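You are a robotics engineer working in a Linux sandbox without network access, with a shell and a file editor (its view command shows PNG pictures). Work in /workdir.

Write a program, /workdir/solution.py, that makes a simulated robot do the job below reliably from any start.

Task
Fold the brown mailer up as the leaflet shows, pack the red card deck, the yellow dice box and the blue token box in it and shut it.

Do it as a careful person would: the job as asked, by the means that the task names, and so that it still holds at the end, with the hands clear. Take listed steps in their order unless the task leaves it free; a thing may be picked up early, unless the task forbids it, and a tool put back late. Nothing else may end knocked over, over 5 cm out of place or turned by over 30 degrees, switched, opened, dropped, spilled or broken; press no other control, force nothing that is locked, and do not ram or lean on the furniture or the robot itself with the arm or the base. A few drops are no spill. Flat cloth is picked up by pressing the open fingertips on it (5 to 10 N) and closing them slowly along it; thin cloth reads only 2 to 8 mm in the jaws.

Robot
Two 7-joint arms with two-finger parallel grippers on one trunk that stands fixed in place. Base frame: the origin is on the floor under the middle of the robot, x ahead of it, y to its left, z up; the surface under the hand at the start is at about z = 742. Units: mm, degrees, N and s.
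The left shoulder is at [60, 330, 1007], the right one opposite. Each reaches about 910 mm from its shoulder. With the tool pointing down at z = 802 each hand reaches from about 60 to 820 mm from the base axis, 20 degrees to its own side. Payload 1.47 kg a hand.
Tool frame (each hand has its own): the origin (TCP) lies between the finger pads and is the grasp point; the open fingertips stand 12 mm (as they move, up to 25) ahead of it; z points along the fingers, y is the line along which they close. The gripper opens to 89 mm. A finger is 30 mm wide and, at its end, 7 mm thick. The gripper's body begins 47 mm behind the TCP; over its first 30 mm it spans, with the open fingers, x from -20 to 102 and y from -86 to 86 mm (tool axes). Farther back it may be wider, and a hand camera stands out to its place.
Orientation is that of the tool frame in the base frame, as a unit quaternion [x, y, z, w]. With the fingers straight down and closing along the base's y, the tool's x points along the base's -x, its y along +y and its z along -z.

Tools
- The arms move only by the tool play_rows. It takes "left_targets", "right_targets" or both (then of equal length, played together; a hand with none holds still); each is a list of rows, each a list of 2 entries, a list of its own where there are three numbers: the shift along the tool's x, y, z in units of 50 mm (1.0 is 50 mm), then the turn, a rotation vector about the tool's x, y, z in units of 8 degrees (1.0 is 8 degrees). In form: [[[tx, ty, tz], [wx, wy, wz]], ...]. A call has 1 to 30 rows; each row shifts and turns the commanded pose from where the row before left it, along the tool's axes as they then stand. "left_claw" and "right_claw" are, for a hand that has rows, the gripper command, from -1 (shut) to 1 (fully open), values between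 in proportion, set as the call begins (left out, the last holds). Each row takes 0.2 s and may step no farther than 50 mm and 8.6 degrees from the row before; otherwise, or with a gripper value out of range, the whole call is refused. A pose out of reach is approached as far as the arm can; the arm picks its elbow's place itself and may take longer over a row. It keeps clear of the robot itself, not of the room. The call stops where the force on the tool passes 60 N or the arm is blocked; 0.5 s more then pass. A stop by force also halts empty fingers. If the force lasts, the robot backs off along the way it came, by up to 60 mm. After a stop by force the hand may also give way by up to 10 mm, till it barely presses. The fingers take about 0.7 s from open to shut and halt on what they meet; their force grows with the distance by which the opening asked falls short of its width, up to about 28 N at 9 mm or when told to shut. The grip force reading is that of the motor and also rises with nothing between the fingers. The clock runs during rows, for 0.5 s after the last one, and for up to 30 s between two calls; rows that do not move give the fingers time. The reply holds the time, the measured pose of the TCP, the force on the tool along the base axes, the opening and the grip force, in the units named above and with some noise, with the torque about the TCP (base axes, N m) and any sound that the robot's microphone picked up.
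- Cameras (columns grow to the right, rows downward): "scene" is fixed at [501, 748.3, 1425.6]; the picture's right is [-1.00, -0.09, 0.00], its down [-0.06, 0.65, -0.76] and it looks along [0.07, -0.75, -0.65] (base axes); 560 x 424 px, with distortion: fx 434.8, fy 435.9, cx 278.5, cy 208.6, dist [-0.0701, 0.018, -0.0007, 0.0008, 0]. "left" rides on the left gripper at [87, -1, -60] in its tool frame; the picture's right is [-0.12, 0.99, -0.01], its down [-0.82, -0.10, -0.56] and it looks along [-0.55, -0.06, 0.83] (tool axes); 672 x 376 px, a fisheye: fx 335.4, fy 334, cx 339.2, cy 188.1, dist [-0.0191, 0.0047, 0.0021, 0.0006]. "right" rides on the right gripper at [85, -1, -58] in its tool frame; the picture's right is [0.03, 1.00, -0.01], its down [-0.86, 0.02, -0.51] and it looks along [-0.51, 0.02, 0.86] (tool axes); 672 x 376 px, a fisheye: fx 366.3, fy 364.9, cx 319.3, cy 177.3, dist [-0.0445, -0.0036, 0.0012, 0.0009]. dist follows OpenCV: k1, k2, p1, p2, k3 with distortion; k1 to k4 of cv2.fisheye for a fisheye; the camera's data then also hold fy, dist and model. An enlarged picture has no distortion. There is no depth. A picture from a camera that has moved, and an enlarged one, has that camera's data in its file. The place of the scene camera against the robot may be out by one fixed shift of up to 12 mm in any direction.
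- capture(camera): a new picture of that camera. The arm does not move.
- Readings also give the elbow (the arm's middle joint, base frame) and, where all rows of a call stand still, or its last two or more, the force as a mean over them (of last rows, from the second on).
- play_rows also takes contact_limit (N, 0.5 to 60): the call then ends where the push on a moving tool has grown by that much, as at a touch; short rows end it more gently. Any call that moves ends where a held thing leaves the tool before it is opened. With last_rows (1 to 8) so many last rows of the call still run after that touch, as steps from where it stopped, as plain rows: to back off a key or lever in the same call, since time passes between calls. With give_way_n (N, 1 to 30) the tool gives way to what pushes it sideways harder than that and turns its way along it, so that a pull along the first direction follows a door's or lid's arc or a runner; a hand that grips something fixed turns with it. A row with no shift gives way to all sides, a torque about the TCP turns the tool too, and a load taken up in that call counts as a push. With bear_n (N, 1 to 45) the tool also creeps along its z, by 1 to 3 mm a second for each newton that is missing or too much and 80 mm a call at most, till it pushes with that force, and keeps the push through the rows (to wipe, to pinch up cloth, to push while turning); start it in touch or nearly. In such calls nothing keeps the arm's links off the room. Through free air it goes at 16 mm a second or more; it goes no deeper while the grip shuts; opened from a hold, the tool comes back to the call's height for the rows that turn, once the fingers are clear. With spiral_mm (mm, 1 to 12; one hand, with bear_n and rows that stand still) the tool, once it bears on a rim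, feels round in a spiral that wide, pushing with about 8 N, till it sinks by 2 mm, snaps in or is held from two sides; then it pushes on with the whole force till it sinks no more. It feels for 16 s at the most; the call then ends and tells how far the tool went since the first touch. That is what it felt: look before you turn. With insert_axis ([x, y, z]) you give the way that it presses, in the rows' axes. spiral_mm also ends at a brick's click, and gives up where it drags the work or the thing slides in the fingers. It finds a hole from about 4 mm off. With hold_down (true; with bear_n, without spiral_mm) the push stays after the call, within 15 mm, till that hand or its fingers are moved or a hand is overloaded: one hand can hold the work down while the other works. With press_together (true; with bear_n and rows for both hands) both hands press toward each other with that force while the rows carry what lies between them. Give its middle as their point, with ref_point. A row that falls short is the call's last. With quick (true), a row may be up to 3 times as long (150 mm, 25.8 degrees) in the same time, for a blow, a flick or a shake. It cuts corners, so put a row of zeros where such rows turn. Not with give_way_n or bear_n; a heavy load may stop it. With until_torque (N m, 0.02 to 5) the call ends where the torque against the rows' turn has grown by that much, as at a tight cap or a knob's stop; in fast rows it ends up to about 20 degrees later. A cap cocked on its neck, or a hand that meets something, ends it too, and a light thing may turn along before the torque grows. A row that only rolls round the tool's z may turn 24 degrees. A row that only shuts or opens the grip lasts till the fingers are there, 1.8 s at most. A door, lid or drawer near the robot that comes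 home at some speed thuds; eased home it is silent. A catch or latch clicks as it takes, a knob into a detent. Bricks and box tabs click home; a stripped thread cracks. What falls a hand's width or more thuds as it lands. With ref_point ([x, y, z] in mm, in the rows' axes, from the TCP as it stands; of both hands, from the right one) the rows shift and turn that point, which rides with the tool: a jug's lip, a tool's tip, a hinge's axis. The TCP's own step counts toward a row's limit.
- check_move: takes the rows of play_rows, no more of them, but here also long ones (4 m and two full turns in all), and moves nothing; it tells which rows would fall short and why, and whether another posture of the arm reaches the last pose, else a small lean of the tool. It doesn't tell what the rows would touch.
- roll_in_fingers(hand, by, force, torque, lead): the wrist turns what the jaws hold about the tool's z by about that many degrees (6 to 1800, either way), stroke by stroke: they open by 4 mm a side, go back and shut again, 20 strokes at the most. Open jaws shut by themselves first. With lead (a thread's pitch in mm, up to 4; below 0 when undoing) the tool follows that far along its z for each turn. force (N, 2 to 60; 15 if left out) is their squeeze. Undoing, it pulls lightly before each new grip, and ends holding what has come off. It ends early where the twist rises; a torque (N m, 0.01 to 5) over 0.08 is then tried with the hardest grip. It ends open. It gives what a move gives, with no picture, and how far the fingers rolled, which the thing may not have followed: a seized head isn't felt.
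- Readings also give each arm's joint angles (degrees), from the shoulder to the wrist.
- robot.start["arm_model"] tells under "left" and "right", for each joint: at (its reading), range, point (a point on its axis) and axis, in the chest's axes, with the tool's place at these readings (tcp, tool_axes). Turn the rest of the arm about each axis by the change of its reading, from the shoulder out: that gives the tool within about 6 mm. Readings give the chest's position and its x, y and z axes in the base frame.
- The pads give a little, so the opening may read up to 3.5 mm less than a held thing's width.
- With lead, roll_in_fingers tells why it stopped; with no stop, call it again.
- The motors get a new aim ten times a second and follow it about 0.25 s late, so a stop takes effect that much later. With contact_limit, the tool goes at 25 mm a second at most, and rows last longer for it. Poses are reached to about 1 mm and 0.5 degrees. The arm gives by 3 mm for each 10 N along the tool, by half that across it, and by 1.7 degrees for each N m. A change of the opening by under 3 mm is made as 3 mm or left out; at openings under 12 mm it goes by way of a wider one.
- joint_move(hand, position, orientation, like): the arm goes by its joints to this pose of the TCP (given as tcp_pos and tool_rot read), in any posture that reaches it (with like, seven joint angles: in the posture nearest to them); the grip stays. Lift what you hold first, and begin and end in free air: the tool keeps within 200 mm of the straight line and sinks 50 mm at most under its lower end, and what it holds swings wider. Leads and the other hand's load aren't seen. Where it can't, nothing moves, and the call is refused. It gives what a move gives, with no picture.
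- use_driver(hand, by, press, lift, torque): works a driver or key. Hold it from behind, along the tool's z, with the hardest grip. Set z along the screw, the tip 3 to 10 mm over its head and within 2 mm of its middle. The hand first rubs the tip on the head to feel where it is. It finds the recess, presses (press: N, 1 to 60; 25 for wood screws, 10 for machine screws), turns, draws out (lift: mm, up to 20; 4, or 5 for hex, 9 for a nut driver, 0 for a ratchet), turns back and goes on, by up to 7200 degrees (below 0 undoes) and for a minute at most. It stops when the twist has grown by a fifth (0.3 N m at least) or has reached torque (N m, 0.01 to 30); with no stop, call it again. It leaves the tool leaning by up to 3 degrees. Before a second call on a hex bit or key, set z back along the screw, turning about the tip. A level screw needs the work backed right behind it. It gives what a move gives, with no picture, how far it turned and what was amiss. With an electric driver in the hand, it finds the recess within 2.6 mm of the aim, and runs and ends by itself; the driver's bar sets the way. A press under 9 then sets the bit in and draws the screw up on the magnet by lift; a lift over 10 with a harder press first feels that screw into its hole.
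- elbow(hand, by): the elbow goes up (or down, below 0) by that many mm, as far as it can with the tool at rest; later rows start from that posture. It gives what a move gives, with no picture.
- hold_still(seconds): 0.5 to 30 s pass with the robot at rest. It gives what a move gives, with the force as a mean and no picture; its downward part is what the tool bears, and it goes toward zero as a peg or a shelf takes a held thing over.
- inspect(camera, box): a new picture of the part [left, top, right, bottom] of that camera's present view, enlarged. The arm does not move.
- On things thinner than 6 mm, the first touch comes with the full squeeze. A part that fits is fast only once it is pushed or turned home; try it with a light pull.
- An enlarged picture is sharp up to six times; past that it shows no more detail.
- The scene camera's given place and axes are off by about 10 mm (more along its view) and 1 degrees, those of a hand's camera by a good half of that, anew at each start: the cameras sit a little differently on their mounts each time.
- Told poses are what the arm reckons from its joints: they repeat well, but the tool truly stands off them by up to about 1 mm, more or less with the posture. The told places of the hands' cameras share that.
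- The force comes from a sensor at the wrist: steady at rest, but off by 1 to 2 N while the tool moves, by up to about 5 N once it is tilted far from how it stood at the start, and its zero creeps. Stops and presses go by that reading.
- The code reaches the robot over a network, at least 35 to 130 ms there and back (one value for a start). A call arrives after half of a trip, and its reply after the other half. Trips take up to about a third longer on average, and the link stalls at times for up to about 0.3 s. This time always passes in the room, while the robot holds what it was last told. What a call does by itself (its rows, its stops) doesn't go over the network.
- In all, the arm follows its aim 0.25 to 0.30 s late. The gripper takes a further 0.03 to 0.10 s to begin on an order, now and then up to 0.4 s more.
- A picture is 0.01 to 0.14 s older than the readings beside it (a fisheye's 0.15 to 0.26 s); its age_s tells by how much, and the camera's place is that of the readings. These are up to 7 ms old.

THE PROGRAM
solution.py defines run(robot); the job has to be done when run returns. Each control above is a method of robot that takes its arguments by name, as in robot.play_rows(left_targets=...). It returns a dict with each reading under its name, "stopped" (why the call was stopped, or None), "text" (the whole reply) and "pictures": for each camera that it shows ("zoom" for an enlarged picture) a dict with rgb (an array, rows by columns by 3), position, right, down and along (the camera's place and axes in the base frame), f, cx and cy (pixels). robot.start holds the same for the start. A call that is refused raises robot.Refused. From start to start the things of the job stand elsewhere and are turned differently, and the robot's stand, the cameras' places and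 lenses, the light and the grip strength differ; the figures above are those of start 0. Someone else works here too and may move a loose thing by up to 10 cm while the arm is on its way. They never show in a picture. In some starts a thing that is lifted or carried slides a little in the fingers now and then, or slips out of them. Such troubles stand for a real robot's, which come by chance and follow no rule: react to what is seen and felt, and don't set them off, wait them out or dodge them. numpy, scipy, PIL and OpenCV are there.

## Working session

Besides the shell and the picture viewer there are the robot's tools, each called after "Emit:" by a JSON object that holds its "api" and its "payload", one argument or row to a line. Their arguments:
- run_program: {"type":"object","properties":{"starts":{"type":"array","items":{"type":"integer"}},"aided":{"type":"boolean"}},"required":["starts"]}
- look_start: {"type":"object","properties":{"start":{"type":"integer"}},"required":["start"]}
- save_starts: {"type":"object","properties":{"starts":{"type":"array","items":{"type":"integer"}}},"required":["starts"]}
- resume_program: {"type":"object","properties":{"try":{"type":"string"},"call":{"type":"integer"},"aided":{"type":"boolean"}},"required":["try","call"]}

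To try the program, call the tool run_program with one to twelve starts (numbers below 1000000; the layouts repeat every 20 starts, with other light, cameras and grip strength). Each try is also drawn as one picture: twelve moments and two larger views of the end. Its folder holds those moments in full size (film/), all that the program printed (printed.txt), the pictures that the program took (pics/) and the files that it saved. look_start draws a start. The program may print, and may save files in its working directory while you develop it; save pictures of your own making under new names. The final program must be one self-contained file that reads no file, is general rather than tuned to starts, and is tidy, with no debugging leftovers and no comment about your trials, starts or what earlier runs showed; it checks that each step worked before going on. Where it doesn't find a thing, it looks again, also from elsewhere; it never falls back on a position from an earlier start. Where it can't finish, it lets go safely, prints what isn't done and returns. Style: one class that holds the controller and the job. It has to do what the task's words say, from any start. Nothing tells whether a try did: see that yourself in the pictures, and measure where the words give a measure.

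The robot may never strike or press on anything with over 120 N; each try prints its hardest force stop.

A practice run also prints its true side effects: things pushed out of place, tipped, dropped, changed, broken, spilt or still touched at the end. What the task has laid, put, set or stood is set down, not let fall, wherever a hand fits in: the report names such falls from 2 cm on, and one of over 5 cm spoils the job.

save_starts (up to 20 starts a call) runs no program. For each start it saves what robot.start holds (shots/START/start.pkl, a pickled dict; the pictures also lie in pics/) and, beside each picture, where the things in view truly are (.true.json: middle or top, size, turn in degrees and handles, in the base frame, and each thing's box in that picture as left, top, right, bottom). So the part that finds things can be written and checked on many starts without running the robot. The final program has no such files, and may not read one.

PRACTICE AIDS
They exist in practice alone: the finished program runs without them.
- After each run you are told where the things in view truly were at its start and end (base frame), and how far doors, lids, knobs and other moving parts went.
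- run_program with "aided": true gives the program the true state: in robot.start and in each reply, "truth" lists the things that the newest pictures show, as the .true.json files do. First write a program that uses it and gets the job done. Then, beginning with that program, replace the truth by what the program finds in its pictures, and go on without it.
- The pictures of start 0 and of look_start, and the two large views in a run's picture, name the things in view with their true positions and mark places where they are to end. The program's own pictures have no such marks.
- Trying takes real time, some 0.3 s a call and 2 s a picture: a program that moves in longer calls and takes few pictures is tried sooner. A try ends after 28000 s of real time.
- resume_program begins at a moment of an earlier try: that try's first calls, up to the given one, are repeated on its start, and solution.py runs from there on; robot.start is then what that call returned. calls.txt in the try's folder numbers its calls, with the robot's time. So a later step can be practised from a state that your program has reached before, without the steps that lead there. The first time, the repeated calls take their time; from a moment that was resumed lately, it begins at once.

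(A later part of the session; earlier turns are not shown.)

Emit:
{"api": "run_program", "payload": {
  "starts": [17,9,6,5],
  "aided": true
}}

```text
start 17: the program ran to its end; ended at 13 s after 6 calls; force stops 0; side effects: none; picture: runs/040_start17/film.png
truly, at the start (base frame, mm): brown mailer middle [566.0, 239.0, 732.0], turned -90.0 degrees; red card deck middle [739.0, 499.0, 739.0], turned 95.0 degrees; brown mailer inside top [570.0, 239.0, 734.0], turned -90.0 degrees; yellow dice box middle [832.0, 37.0, 739.0], turned -87.0 degrees; blue token box middle [657.0, -134.0, 739.0], turned 168.0 degrees; brown mailer left front ear middle [475.0, 364.0, 732.0], turned to -0.0 degrees (shut 90.0, open 0.0); brown mailer right inner wall middle [567.0, 17.0, 732.0], turned to 0.0 degrees (shut 90.0, open 0.0); brown mailer front wall middle [474.0, 239.0, 732.0], turned to -0.0 degrees (shut 90.0, open 0.0); brown mailer right wall top middle [566.0, 57.0, 732.0], turned to 0.0 degrees (shut 90.0, open 0.0); brown mailer right front ear middle [475.0, 113.0, 732.0], turned to -0.0 degrees (shut 90.0, open 0.0); brown mailer right outer wall middle [566.0, 97.0, 732.0], turned to -0.0 degrees (shut 90.0, open 0.0); brown mailer left outer wall middle [566.0, 380.0, 732.0], turned to -0.0 degrees (shut 90.0, open 0.0); brown mailer left wall top middle [565.0, 421.0, 732.0], turned to 0.0 degrees (shut 90.0, open 0.0); brown mailer left inner wall middle [565.0, 461.0, 732.0], turned to 0.0 degrees (shut 90.0, open 0.0); brown mailer right back ear middle [657.0, 113.0, 732.0], turned to 0.0 degrees (shut 90.0, open 0.0); brown mailer left back ear middle [657.0, 365.0, 732.0], turned to 0.0 degrees (shut 90.0, open 0.0)
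truly, at the end (base frame, mm): brown mailer middle [566.0, 239.0, 732.0], turned -90.0 degrees; red card deck middle [739.0, 499.0, 739.0], turned 95.0 degrees; brown mailer inside top [570.0, 239.0, 734.0], turned -90.0 degrees; yellow dice box middle [832.0, 37.0, 739.0], turned -87.0 degrees; blue token box middle [657.0, -134.0, 739.0], turned 168.0 degrees; noodle cup middle [604.0, -327.0, 782.0], turned 161.0 degrees; brown mailer left front ear middle [475.0, 364.0, 732.0], turned to -0.0 degrees (shut 90.0, open 0.0); brown mailer right inner wall middle [567.0, 17.0, 732.0], turned to 0.0 degrees (shut 90.0, open 0.0); brown mailer front wall middle [474.0, 239.0, 732.0], turned to -0.0 degrees (shut 90.0, open 0.0); brown mailer left outer wall middle [566.0, 380.0, 732.0], turned to -0.0 degrees (shut 90.0, open 0.0); brown mailer left wall top middle [565.0, 421.0, 732.0], turned to 0.0 degrees (shut 90.0, open 0.0); brown mailer right wall top middle [566.0, 57.0, 732.0], turned to 0.0 degrees (shut 90.0, open 0.0); brown mailer left inner wall middle [565.0, 461.0, 732.0], turned to 0.0 degrees (shut 90.0, open 0.0); brown mailer right front ear middle [475.0, 113.0, 732.0], turned to -0.0 degrees (shut 90.0, open 0.0); brown mailer right outer wall middle [566.0, 97.0, 732.0], turned to -0.0 degrees (shut 90.0, open 0.0); brown mailer left back ear middle [657.0, 365.0, 732.0], turned to 0.0 degrees (shut 90.0, open 0.0)
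truly, parts that move: brown mailer left front ear turns from 90 (shut) to 0 (open) degrees: -0 at the start, -0 to -0 on the way, -0 at the end; brown mailer right inner wall turns from 90 (shut) to 0 (open) degrees: 0 at the start, 0 to 0 on the way, 0 at the end; brown mailer front wall turns from 90 (shut) to 0 (open) degrees: -0 at the start, -0 to -0 on the way, -0 at the end; brown mailer right wall top turns from 90 (shut) to 0 (open) degrees: 0 at the start, 0 to 0 on the way, 0 at the end; brown mailer right front ear turns from 90 (shut) to 0 (open) degrees: -0 at the start, -0 to -0 on the way, -0 at the end; brown mailer right outer wall turns from 90 (shut) to 0 (open) degrees: -0 at the start, -0 to -0 on the way, -0 at the end; brown mailer left outer wall turns from 90 (shut) to 0 (open) degrees: -0 at the start, -0 to -0 on the way, -0 at the end; brown mailer left wall top turns from 90 (shut) to 0 (open) degrees: 0 at the start, 0 to 0 on the way, 0 at the end
== look after call 0
== let_go(-1) after call 0
== retire(-1) after call 2
== look after call 4
== steady(-1) after call 4
   # 5 ['the right forearm leant on something, up to 85 N', 'hardest press of base, trunk or arm so far: 79 N', 'stopped in row 5 (right hand): the arm was blocked (forearm on something outside); the commanded pose is now t']
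TROUBLE a move fell short (stopped in row 5 (right hand): the arm was blocked (forearm on something outside); the commanded pose is now the measured one)
[5 13s] at l:[-156.7  104.9  281.8] f[0.  0.1 0. ] o89 r:[-107.3 -455.4  176.7] f[ 0.  -0.2  0. ] o0  M=[ 0.  0. -2.] 0.0 t0
   joints [-47.7 -32.5  35.6 128.3  18.5  79.7 159.8] [-86.7  54.1 112.2 138.3 -54.8  65.8 -12.3]

start 9: the program ran to its end; ended at 100 s after 36 calls; force stops 0; side effects: none; picture: runs/040_start9/film.png
truly, at the start (base frame, mm): brown mailer middle [496.0, -46.0, 733.0], turned -61.0 degrees; red card deck middle [672.0, 263.0, 739.0], turned 72.0 degrees; brown mailer inside top [500.0, -44.0, 734.0], turned -61.0 degrees; yellow dice box middle [515.0, -329.0, 739.0], turned -148.0 degrees; blue token box middle [707.0, -283.0, 739.0], turned 68.0 degrees; brown mailer left outer wall middle [431.0, 71.0, 733.0], turned to -0.0 degrees (shut 90.0, open 0.0); brown mailer left wall top middle [411.0, 107.0, 733.0], turned to 0.0 degrees (shut 90.0, open 0.0); brown mailer left back ear middle [519.0, 102.0, 733.0], turned to 0.0 degrees (shut 90.0, open 0.0); brown mailer left inner wall middle [391.0, 141.0, 733.0], turned to 0.0 degrees (shut 90.0, open 0.0); brown mailer left front ear middle [358.0, 12.0, 733.0], turned to -0.0 degrees (shut 90.0, open 0.0); brown mailer left lid wing middle [602.0, 143.0, 733.0], turned to 0.0 degrees (shut 90.0, open 0.0); brown mailer back wall middle [578.0, 0.0, 733.0], turned to -0.0 degrees (shut 90.0, open 0.0); brown mailer front wall middle [415.0, -92.0, 733.0], turned to -0.0 degrees (shut 90.0, open 0.0); brown mailer lid middle [658.0, 44.0, 733.0], turned to -0.0 degrees (shut 90.0, open 0.0); brown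 mailer right front ear middle [474.0, -195.0, 733.0], turned to -0.0 degrees (shut 90.0, open 0.0); brown mailer right back ear middle [634.0, -105.0, 733.0], turned to 0.0 degrees (shut 90.0, open 0.0)
truly, at the end (base frame, mm): brown mailer middle [496.0, -46.0, 733.0], turned -61.0 degrees; red card deck middle [672.0, 263.0, 739.0], turned 72.0 degrees; brown mailer inside top [500.0, -44.0, 734.0], turned -61.0 degrees; yellow dice box middle [515.0, -329.0, 739.0], turned -148.0 degrees; blue token box middle [707.0, -283.0, 739.0], turned 68.0 degrees; brown mailer right outer wall middle [562.0, -163.0, 733.0], turned to -0.0 degrees (shut 90.0, open 0.0); brown mailer right wall top middle [582.0, -199.0, 733.0], turned to 0.0 degrees (shut 90.0, open 0.0); brown mailer right inner wall middle [601.0, -234.0, 733.0], turned to 0.0 degrees (shut 90.0, open 0.0); brown mailer right front ear middle [474.0, -195.0, 733.0], turned to -0.0 degrees (shut 90.0, open 0.0); brown mailer right back ear middle [634.0, -105.0, 733.0], turned to 0.0 degrees (shut 90.0, open 0.0); brown mailer left outer wall middle [431.0, 71.0, 733.0], turned to -0.0 degrees (shut 90.0, open 0.0); brown mailer left front ear middle [358.0, 12.0, 733.0], turned to -0.0 degrees (shut 90.0, open 0.0); brown mailer left wall top middle [411.0, 107.0, 733.0], turned to 0.0 degrees (shut 90.0, open 0.0); brown mailer front wall middle [415.0, -92.0, 733.0], turned to -0.0 degrees (shut 90.0, open 0.0); brown mailer left inner wall middle [391.0, 141.0, 733.0], turned to 0.0 degrees (shut 90.0, open 0.0); brown mailer left back ear middle [519.0, 102.0, 733.0], turned to 0.0 degrees (shut 90.0, open 0.0)
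truly, parts that move: brown mailer left outer wall turns from 90 (shut) to 0 (open) degrees: -0 at the start, -0 to -0 on the way, -0 at the end; brown mailer left wall top turns from 90 (shut) to 0 (open) degrees: 0 at the start, 0 to 0 on the way, 0 at the end; brown mailer left back ear turns from 90 (shut) to 0 (open) degrees: 0 at the start, 0 to 0 on the way, 0 at the end; brown mailer left inner wall turns from 90 (shut) to 0 (open) degrees: 0 at the start, 0 to 0 on the way, 0 at the end; brown mailer left front ear turns from 90 (shut) to 0 (open) degrees: -0 at the start, -0 to -0 on the way, -0 at the end; brown mailer left lid wing turns from 90 (shut) to 0 (open) degrees: 0 at the start, 0 to 0 on the way, 0 at the end; brown mailer back wall turns from 90 (shut) to 0 (open) degrees: -0 at the start, -0 to -0 on the way, -0 at the end; brown mailer front wall turns from 90 (shut) to 0 (open) degrees: -0 at the start, -0 to -0 on the way, -0 at the end
== look after call 0
== let_go(-1) after call 0
== retire(-1) after call 2
== look after call 4
== steady(-1) after call 4
== crease_flap(1) after call 6
[9 31s] at flap l:[ 57.9  79.1 201.1] f[ 0.4 -0.1  0.1] o70  M=[ 0.  0. -1.] 29.0 t0
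   joints [ 108.1 -115.7  -89.1  151.4   41.2  -27.5   33.6] [ -53.6  106.4   92.7   94.3  -56.8   84.4 -170. ]
[10 32s] pinched l:[ 58.1  79.1 200.8] f[-0.1 -0.2  0.4] o0  M=[ 0.  0. -1.] 29.0 t0
[11 36s] (20, 70) l:[ -2.1  79.  171.7] f[-0.3 -0.2  0.3] o0 r:[  -5.5 -101.3   29.6] f[-0.1 -0.1  0.1] o0  M=[ 0.  0. -1.] 29.0 t0
[12 38s] (40, 82) l:[-32.1  80.  140.4] f[-0.2 -0.1  0.2] o0 r:[  -5.5 -101.4   29.7] f[-0.2 -0.1  0.1] o0  M=[ 0.  0. -1.] 29.0 t0
[14 45s] back l:[ -4.4  79.3 178.4] f[-0.2 -0.4  0.3] o0  M=[ 0.  0. -1.] 29.0 t0
[16 47s] out l:[ -4.7 124.2 177.5] f[-0.3 -0.4  0.1] o20  M=[ 0.  0. -1.] 29.0 t0
== look after call 17
== elbow(1,170) after call 17
== tuck(1) after call 18
[20 54s] (22, 52) l:[ 11.8  63.4 180.4] f[-0.2 -0.2  0.1] o56 r:[  -5.5 -101.3   29.7] f[-0.  -0.  -0.2] o0  M=[ 0.  0. -1.] 29.0 t0
[21 56s] (34, 92) l:[ -5.9  64.1 150. ] f[-0.2 -0.1  0.2] o56 r:[  -5.5 -101.3   29.7] f[-0.  -0.  -0.2] o0  M=[ 0.  0. -1.] 29.0 t0
[22 58s] (50, 118) l:[ -9.7  63.6 118.8] f[-0.4 -0.3  0.1] o56 r:[  -5.5 -101.3   29.6] f[-0.  -0.  -0.2] o0  M=[ 0.  0. -1.] 29.0 t0
[23 59s] (60, 117) l:[-17.7  63.8 106.8] f[ 0.1 -0.2  0.3] o56 r:[  -5.5 -101.3   29.7] f[-0.  -0.  -0.2] o0  M=[ 0.  0. -1.] 29.0 t0
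[24 60s] (66, 113) l:[-24.8  64.   99.8] f[-0.1 -0.2  0.4] o56 r:[  -5.5 -101.3   29.7] f[-0.  -0.  -0.2] o0  M=[ 0.  0. -1.] 29.0 t0
[27 62s] 68 l:[-33.3  63.1 107. ] f[-0.1 -0.3  0.1] o56 r:[  -5.5 -101.3   29.7] f[-0.  -0.  -0.2] o0  M=[ 0.  0. -1.] 29.0 t0
[28 64s] 87 l:[-36.9  63.4  88.5] f[-0.1 -0.4  0.3] o56 r:[  -5.5 -101.3   29.7] f[-0.  -0.  -0.2] o0  M=[ 0.  0. -1.] 29.0 t0
   # 29 ['the left forearm leant on something, up to 15 N', 'stopped in row 6 (left hand): the arm was blocked; the commanded pose is now the measured one']
[30 73s] pressed l:[-37.5  63.7  65.3] f[-0.2 -0.3  0.3] o56  M=[ 0.  0. -1.] 29.0 t0
[32 78s] free l:[-37.5  63.3 144.2] f[-0.2 -0.4  0.2] o56  M=[ 0.  0. -1.] 29.0 t0
== s.move({-1:s.shifted(-1,V(0,-30,50))}) after call 34
== wait(20) after call 35
== rep('end') after call 36
[36 100s] end  M=[ 0.  0. -1.] 29.0 t0

start 6: the program ran to its end; ended at 6 s after 4 calls; force stops 0; side effects: none; picture: runs/040_start6/film.png
truly, at the start (base frame, mm): brown mailer middle [466.0, -199.0, 747.0], turned -112.0 degrees; red card deck middle [525.0, -533.0, 753.0], turned -69.0 degrees; brown mailer inside top [470.0, -201.0, 748.0], turned -112.0 degrees; yellow dice box middle [788.0, 15.0, 753.0], turned 160.0 degrees; blue token box middle [556.0, -422.0, 753.0], turned -21.0 degrees; brown mailer left front ear middle [423.0, -50.0, 747.0], turned to -0.0 degrees (shut 90.0, open 0.0); brown mailer left wall top middle [529.0, -41.0, 747.0], turned to 0.0 degrees (shut 90.0, open 0.0); brown mailer left outer wall middle [515.0, -76.0, 747.0], turned to 0.0 degrees (shut 90.0, open 0.0); brown mailer left inner wall middle [543.0, -7.0, 747.0], turned to 0.0 degrees (shut 90.0, open 0.0); brown mailer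 front wall middle [377.0, -164.0, 747.0], turned to 0.0 degrees (shut 90.0, open 0.0); brown mailer left back ear middle [599.0, -121.0, 747.0], turned to 0.0 degrees (shut 90.0, open 0.0); brown mailer right inner wall middle [388.0, -391.0, 747.0], turned to 0.0 degrees (shut 90.0, open 0.0); brown mailer back wall middle [555.0, -235.0, 747.0], turned to -0.0 degrees (shut 90.0, open 0.0); brown mailer right wall top middle [402.0, -357.0, 747.0], turned to 0.0 degrees (shut 90.0, open 0.0); brown mailer right outer wall middle [416.0, -322.0, 747.0], turned to 0.0 degrees (shut 90.0, open 0.0); brown mailer right back ear middle [508.0, -348.0, 747.0], turned to 0.0 degrees (shut 90.0, open 0.0)
truly, at the end (base frame, mm): brown mailer middle [466.0, -199.0, 747.0], turned -112.0 degrees; red card deck middle [525.0, -533.0, 753.0], turned -69.0 degrees; brown mailer inside top [470.0, -201.0, 748.0], turned -112.0 degrees; yellow dice box middle [788.0, 15.0, 753.0], turned 160.0 degrees; blue token box middle [556.0, -422.0, 753.0], turned -21.0 degrees; brown mailer left front ear middle [423.0, -50.0, 747.0], turned to -0.0 degrees (shut 90.0, open 0.0); brown mailer left wall top middle [529.0, -41.0, 747.0], turned to 0.0 degrees (shut 90.0, open 0.0); brown mailer left outer wall middle [515.0, -76.0, 747.0], turned to 0.0 degrees (shut 90.0, open 0.0); brown mailer right wall top middle [402.0, -357.0, 747.0], turned to 0.0 degrees (shut 90.0, open 0.0); brown mailer right inner wall middle [388.0, -391.0, 747.0], turned to 0.0 degrees (shut 90.0, open 0.0); brown mailer left inner wall middle [543.0, -7.0, 747.0], turned to 0.0 degrees (shut 90.0, open 0.0); brown mailer right outer wall middle [416.0, -322.0, 747.0], turned to 0.0 degrees (shut 90.0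, open 0.0); brown mailer right back ear middle [508.0, -348.0, 747.0], turned to 0.0 degrees (shut 90.0, open 0.0); brown mailer right front ear middle [332.0, -278.0, 747.0], turned to -0.0 degrees (shut 90.0, open 0.0); brown mailer front wall middle [377.0, -164.0, 747.0], turned to 0.0 degrees (shut 90.0, open 0.0); brown mailer left back ear middle [599.0, -121.0, 747.0], turned to 0.0 degrees (shut 90.0, open 0.0)
truly, parts that move: brown mailer left front ear turns from 90 (shut) to 0 (open) degrees: -0 at the start, -0 to -0 on the way, -0 at the end; brown mailer left wall top turns from 90 (shut) to 0 (open) degrees: 0 at the start, 0 to 0 on the way, 0 at the end; brown mailer left outer wall turns from 90 (shut) to 0 (open) degrees: 0 at the start, 0 to 0 on the way, 0 at the end; brown mailer left inner wall turns from 90 (shut) to 0 (open) degrees: 0 at the start, 0 to 0 on the way, 0 at the end; brown mailer front wall turns from 90 (shut) to 0 (open) degrees: 0 at the start, 0 to 0 on the way, 0 at the end; brown mailer left back ear turns from 90 (shut) to 0 (open) degrees: 0 at the start, 0 to 0 on the way, 0 at the end; brown mailer right inner wall turns from 90 (shut) to 0 (open) degrees: 0 at the start, 0 to 0 on the way, 0 at the end; brown mailer back wall turns from 90 (shut) to 0 (open) degrees: -0 at the start, -0 to -0 on the way, -0 at the end
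== look after call 0
== let_go(-1) after call 0
== retire(-1) after call 2
   # 3 ["right hand out of reach, approached as far as the arm can: row 11 (row 11: the arm would meet the robot's body"]
TROUBLE a move fell short (out of reach)
[3 6s] at l:[-66. 152. 250.] f[ 0.  -0.1  0.1] o89 r:[  12.7 -184.7  260.7] f[0.3 0.  0.5] o20  M=[ 0.  0. 13.] -22.0 t0
   joints [  29.7   13.    14.    94.3   -3.2   73.1 -135.7] [-145.7 -110.9   25.6  120.3   73.2  155.2  175.5]

start 5: the program ran to its end; ended at 20 s after 8 calls; force stops 0; side effects: none; picture: runs/040_start5/film.png
truly, at the start (base frame, mm): brown mailer middle [556.0, 121.0, 748.0], turned -131.0 degrees; red card deck middle [696.0, 382.0, 755.0], turned 149.0 degrees; brown mailer inside top [560.0, 118.0, 750.0], turned -131.0 degrees; yellow dice box middle [654.0, -205.0, 755.0], turned 172.0 degrees; blue token box middle [506.0, -250.0, 755.0], turned -125.0 degrees; brown mailer right inner wall middle [418.0, -40.0, 748.0], turned to 0.0 degrees (shut 90.0, open 0.0); brown mailer right back ear middle [540.0, -40.0, 748.0], turned to 0.0 degrees (shut 90.0, open 0.0); brown mailer right wall top middle [441.0, -13.0, 748.0], turned to 0.0 degrees (shut 90.0, open 0.0); brown mailer front wall middle [486.0, 182.0, 748.0], turned to 0.0 degrees (shut 90.0, open 0.0); brown mailer right lid wing middle [618.0, -92.0, 748.0], turned to 0.0 degrees (shut 90.0, open 0.0); brown mailer right outer wall middle [464.0, 14.0, 748.0], turned to -0.0 degrees (shut 90.0, open 0.0); brown mailer left front ear middle [573.0, 281.0, 748.0], turned to -0.0 degrees (shut 90.0, open 0.0); brown mailer left outer wall middle [649.0, 227.0, 748.0], turned to -0.0 degrees (shut 90.0,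 open 0.0); brown mailer right front ear middle [400.0, 81.0, 748.0], turned to -0.0 degrees (shut 90.0, open 0.0); brown mailer left wall top middle [672.0, 255.0, 748.0], turned to 0.0 degrees (shut 90.0, open 0.0); brown mailer back wall middle [628.0, 59.0, 748.0], turned to -0.0 degrees (shut 90.0, open 0.0)
truly, at the end (base frame, mm): brown mailer middle [556.0, 121.0, 748.0], turned -131.0 degrees; red card deck middle [696.0, 382.0, 755.0], turned 149.0 degrees; brown mailer inside top [560.0, 118.0, 750.0], turned -131.0 degrees; yellow dice box middle [654.0, -205.0, 755.0], turned 172.0 degrees; blue token box middle [506.0, -250.0, 755.0], turned -125.0 degrees; brown mailer right outer wall middle [464.0, 14.0, 748.0], turned to -0.0 degrees (shut 90.0, open 0.0); brown mailer right wall top middle [441.0, -13.0, 748.0], turned to 0.0 degrees (shut 90.0, open 0.0); brown mailer right front ear middle [400.0, 81.0, 748.0], turned to -0.0 degrees (shut 90.0, open 0.0); brown mailer right inner wall middle [418.0, -40.0, 748.0], turned to 0.0 degrees (shut 90.0, open 0.0); brown mailer right back ear middle [540.0, -40.0, 748.0], turned to 0.0 degrees (shut 90.0, open 0.0); brown mailer front wall middle [486.0, 182.0, 748.0], turned to 0.0 degrees (shut 90.0, open 0.0); brown mailer back wall middle [628.0, 59.0, 748.0], turned to -0.0 degrees (shut 90.0, open 0.0); brown mailer right lid wing middle [618.0, -92.0, 748.0], turned to 0.0 degrees (shut 90.0, open 0.0); brown mailer lid middle [697.0, -1.0, 748.0], turned to -0.0 degrees (shut 90.0, open 0.0); brown mailer left front ear middle [573.0, 281.0, 748.0], turned to -0.0 degrees (shut 90.0, open 0.0); brown mailer left outer wall middle [649.0, 227.0, 748.0], turned to -0.0 degrees (shut 90.0,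 open 0.0)
truly, parts that move: brown mailer right inner wall turns from 90 (shut) to 0 (open) degrees: 0 at the start, 0 to 0 on the way, 0 at the end; brown mailer right back ear turns from 90 (shut) to 0 (open) degrees: 0 at the start, 0 to 0 on the way, 0 at the end; brown mailer right wall top turns from 90 (shut) to 0 (open) degrees: 0 at the start, 0 to 0 on the way, 0 at the end; brown mailer front wall turns from 90 (shut) to 0 (open) degrees: 0 at the start, 0 to 0 on the way, 0 at the end; brown mailer right lid wing turns from 90 (shut) to 0 (open) degrees: 0 at the start, 0 to 0 on the way, 0 at the end; brown mailer right outer wall turns from 90 (shut) to 0 (open) degrees: -0 at the start, -0 to -0 on the way, -0 at the end; brown mailer left front ear turns from 90 (shut) to 0 (open) degrees: -0 at the start, -0 to -0 on the way, -0 at the end; brown mailer left outer wall turns from 90 (shut) to 0 (open) degrees: -0 at the start, -0 to -0 on the way, -0 at the end
== look after call 0
== let_go(-1) after call 0
== retire(-1) after call 2
== look after call 4
== steady(-1) after call 4
== crease_flap(1) after call 6
   # 7 ['left hand out of reach, approached as far as the arm can: row 7 (row 7: the arm is stretched; short by 18.0 mm']
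TROUBLE a move fell short (out of reach)
[7 20s] at l:[-59.3 110.7 235.6] f[ 0.1 -0.   0. ] o70 r:[  -5.1 -101.9   29.7] f[-0.2 -0.1 -0.2] o0  M=[ 0.  0. 14.] -41.0 t0
   joints [ 163.2  -67.3 -116.1   27.   -20.9  128.4 -137.5] [ -36.6   67.3   68.3  129.9 -147.5   32.7   -4.6]
```

```bash
cd /workdir && ls && wc -l *.py
```

```text
build.py
cam.py
ctl.py
ctl_v1.py
dev.py
e1.py
e2.py
e3.py
ed.py
edge.py
geo.py
kin.py
lib.py
mech.py
mech_v1.py
mock.py
mont.py
pics
runs
scan.py
shots
solution.py
start0
sw.py
tr.py
v
   10 build.py
   19 cam.py
  163 ctl.py
  163 ctl_v1.py
   49 dev.py
   24 e1.py
   22 e2.py
   11 e3.py
   12 ed.py
   13 edge.py
   14 geo.py
   30 kin.py
   74 lib.py
  351 mech.py
  351 mech_v1.py
  102 mock.py
   16 mont.py
    8 scan.py
  566 solution.py
   26 sw.py
   13 tr.py
 2037 total
```

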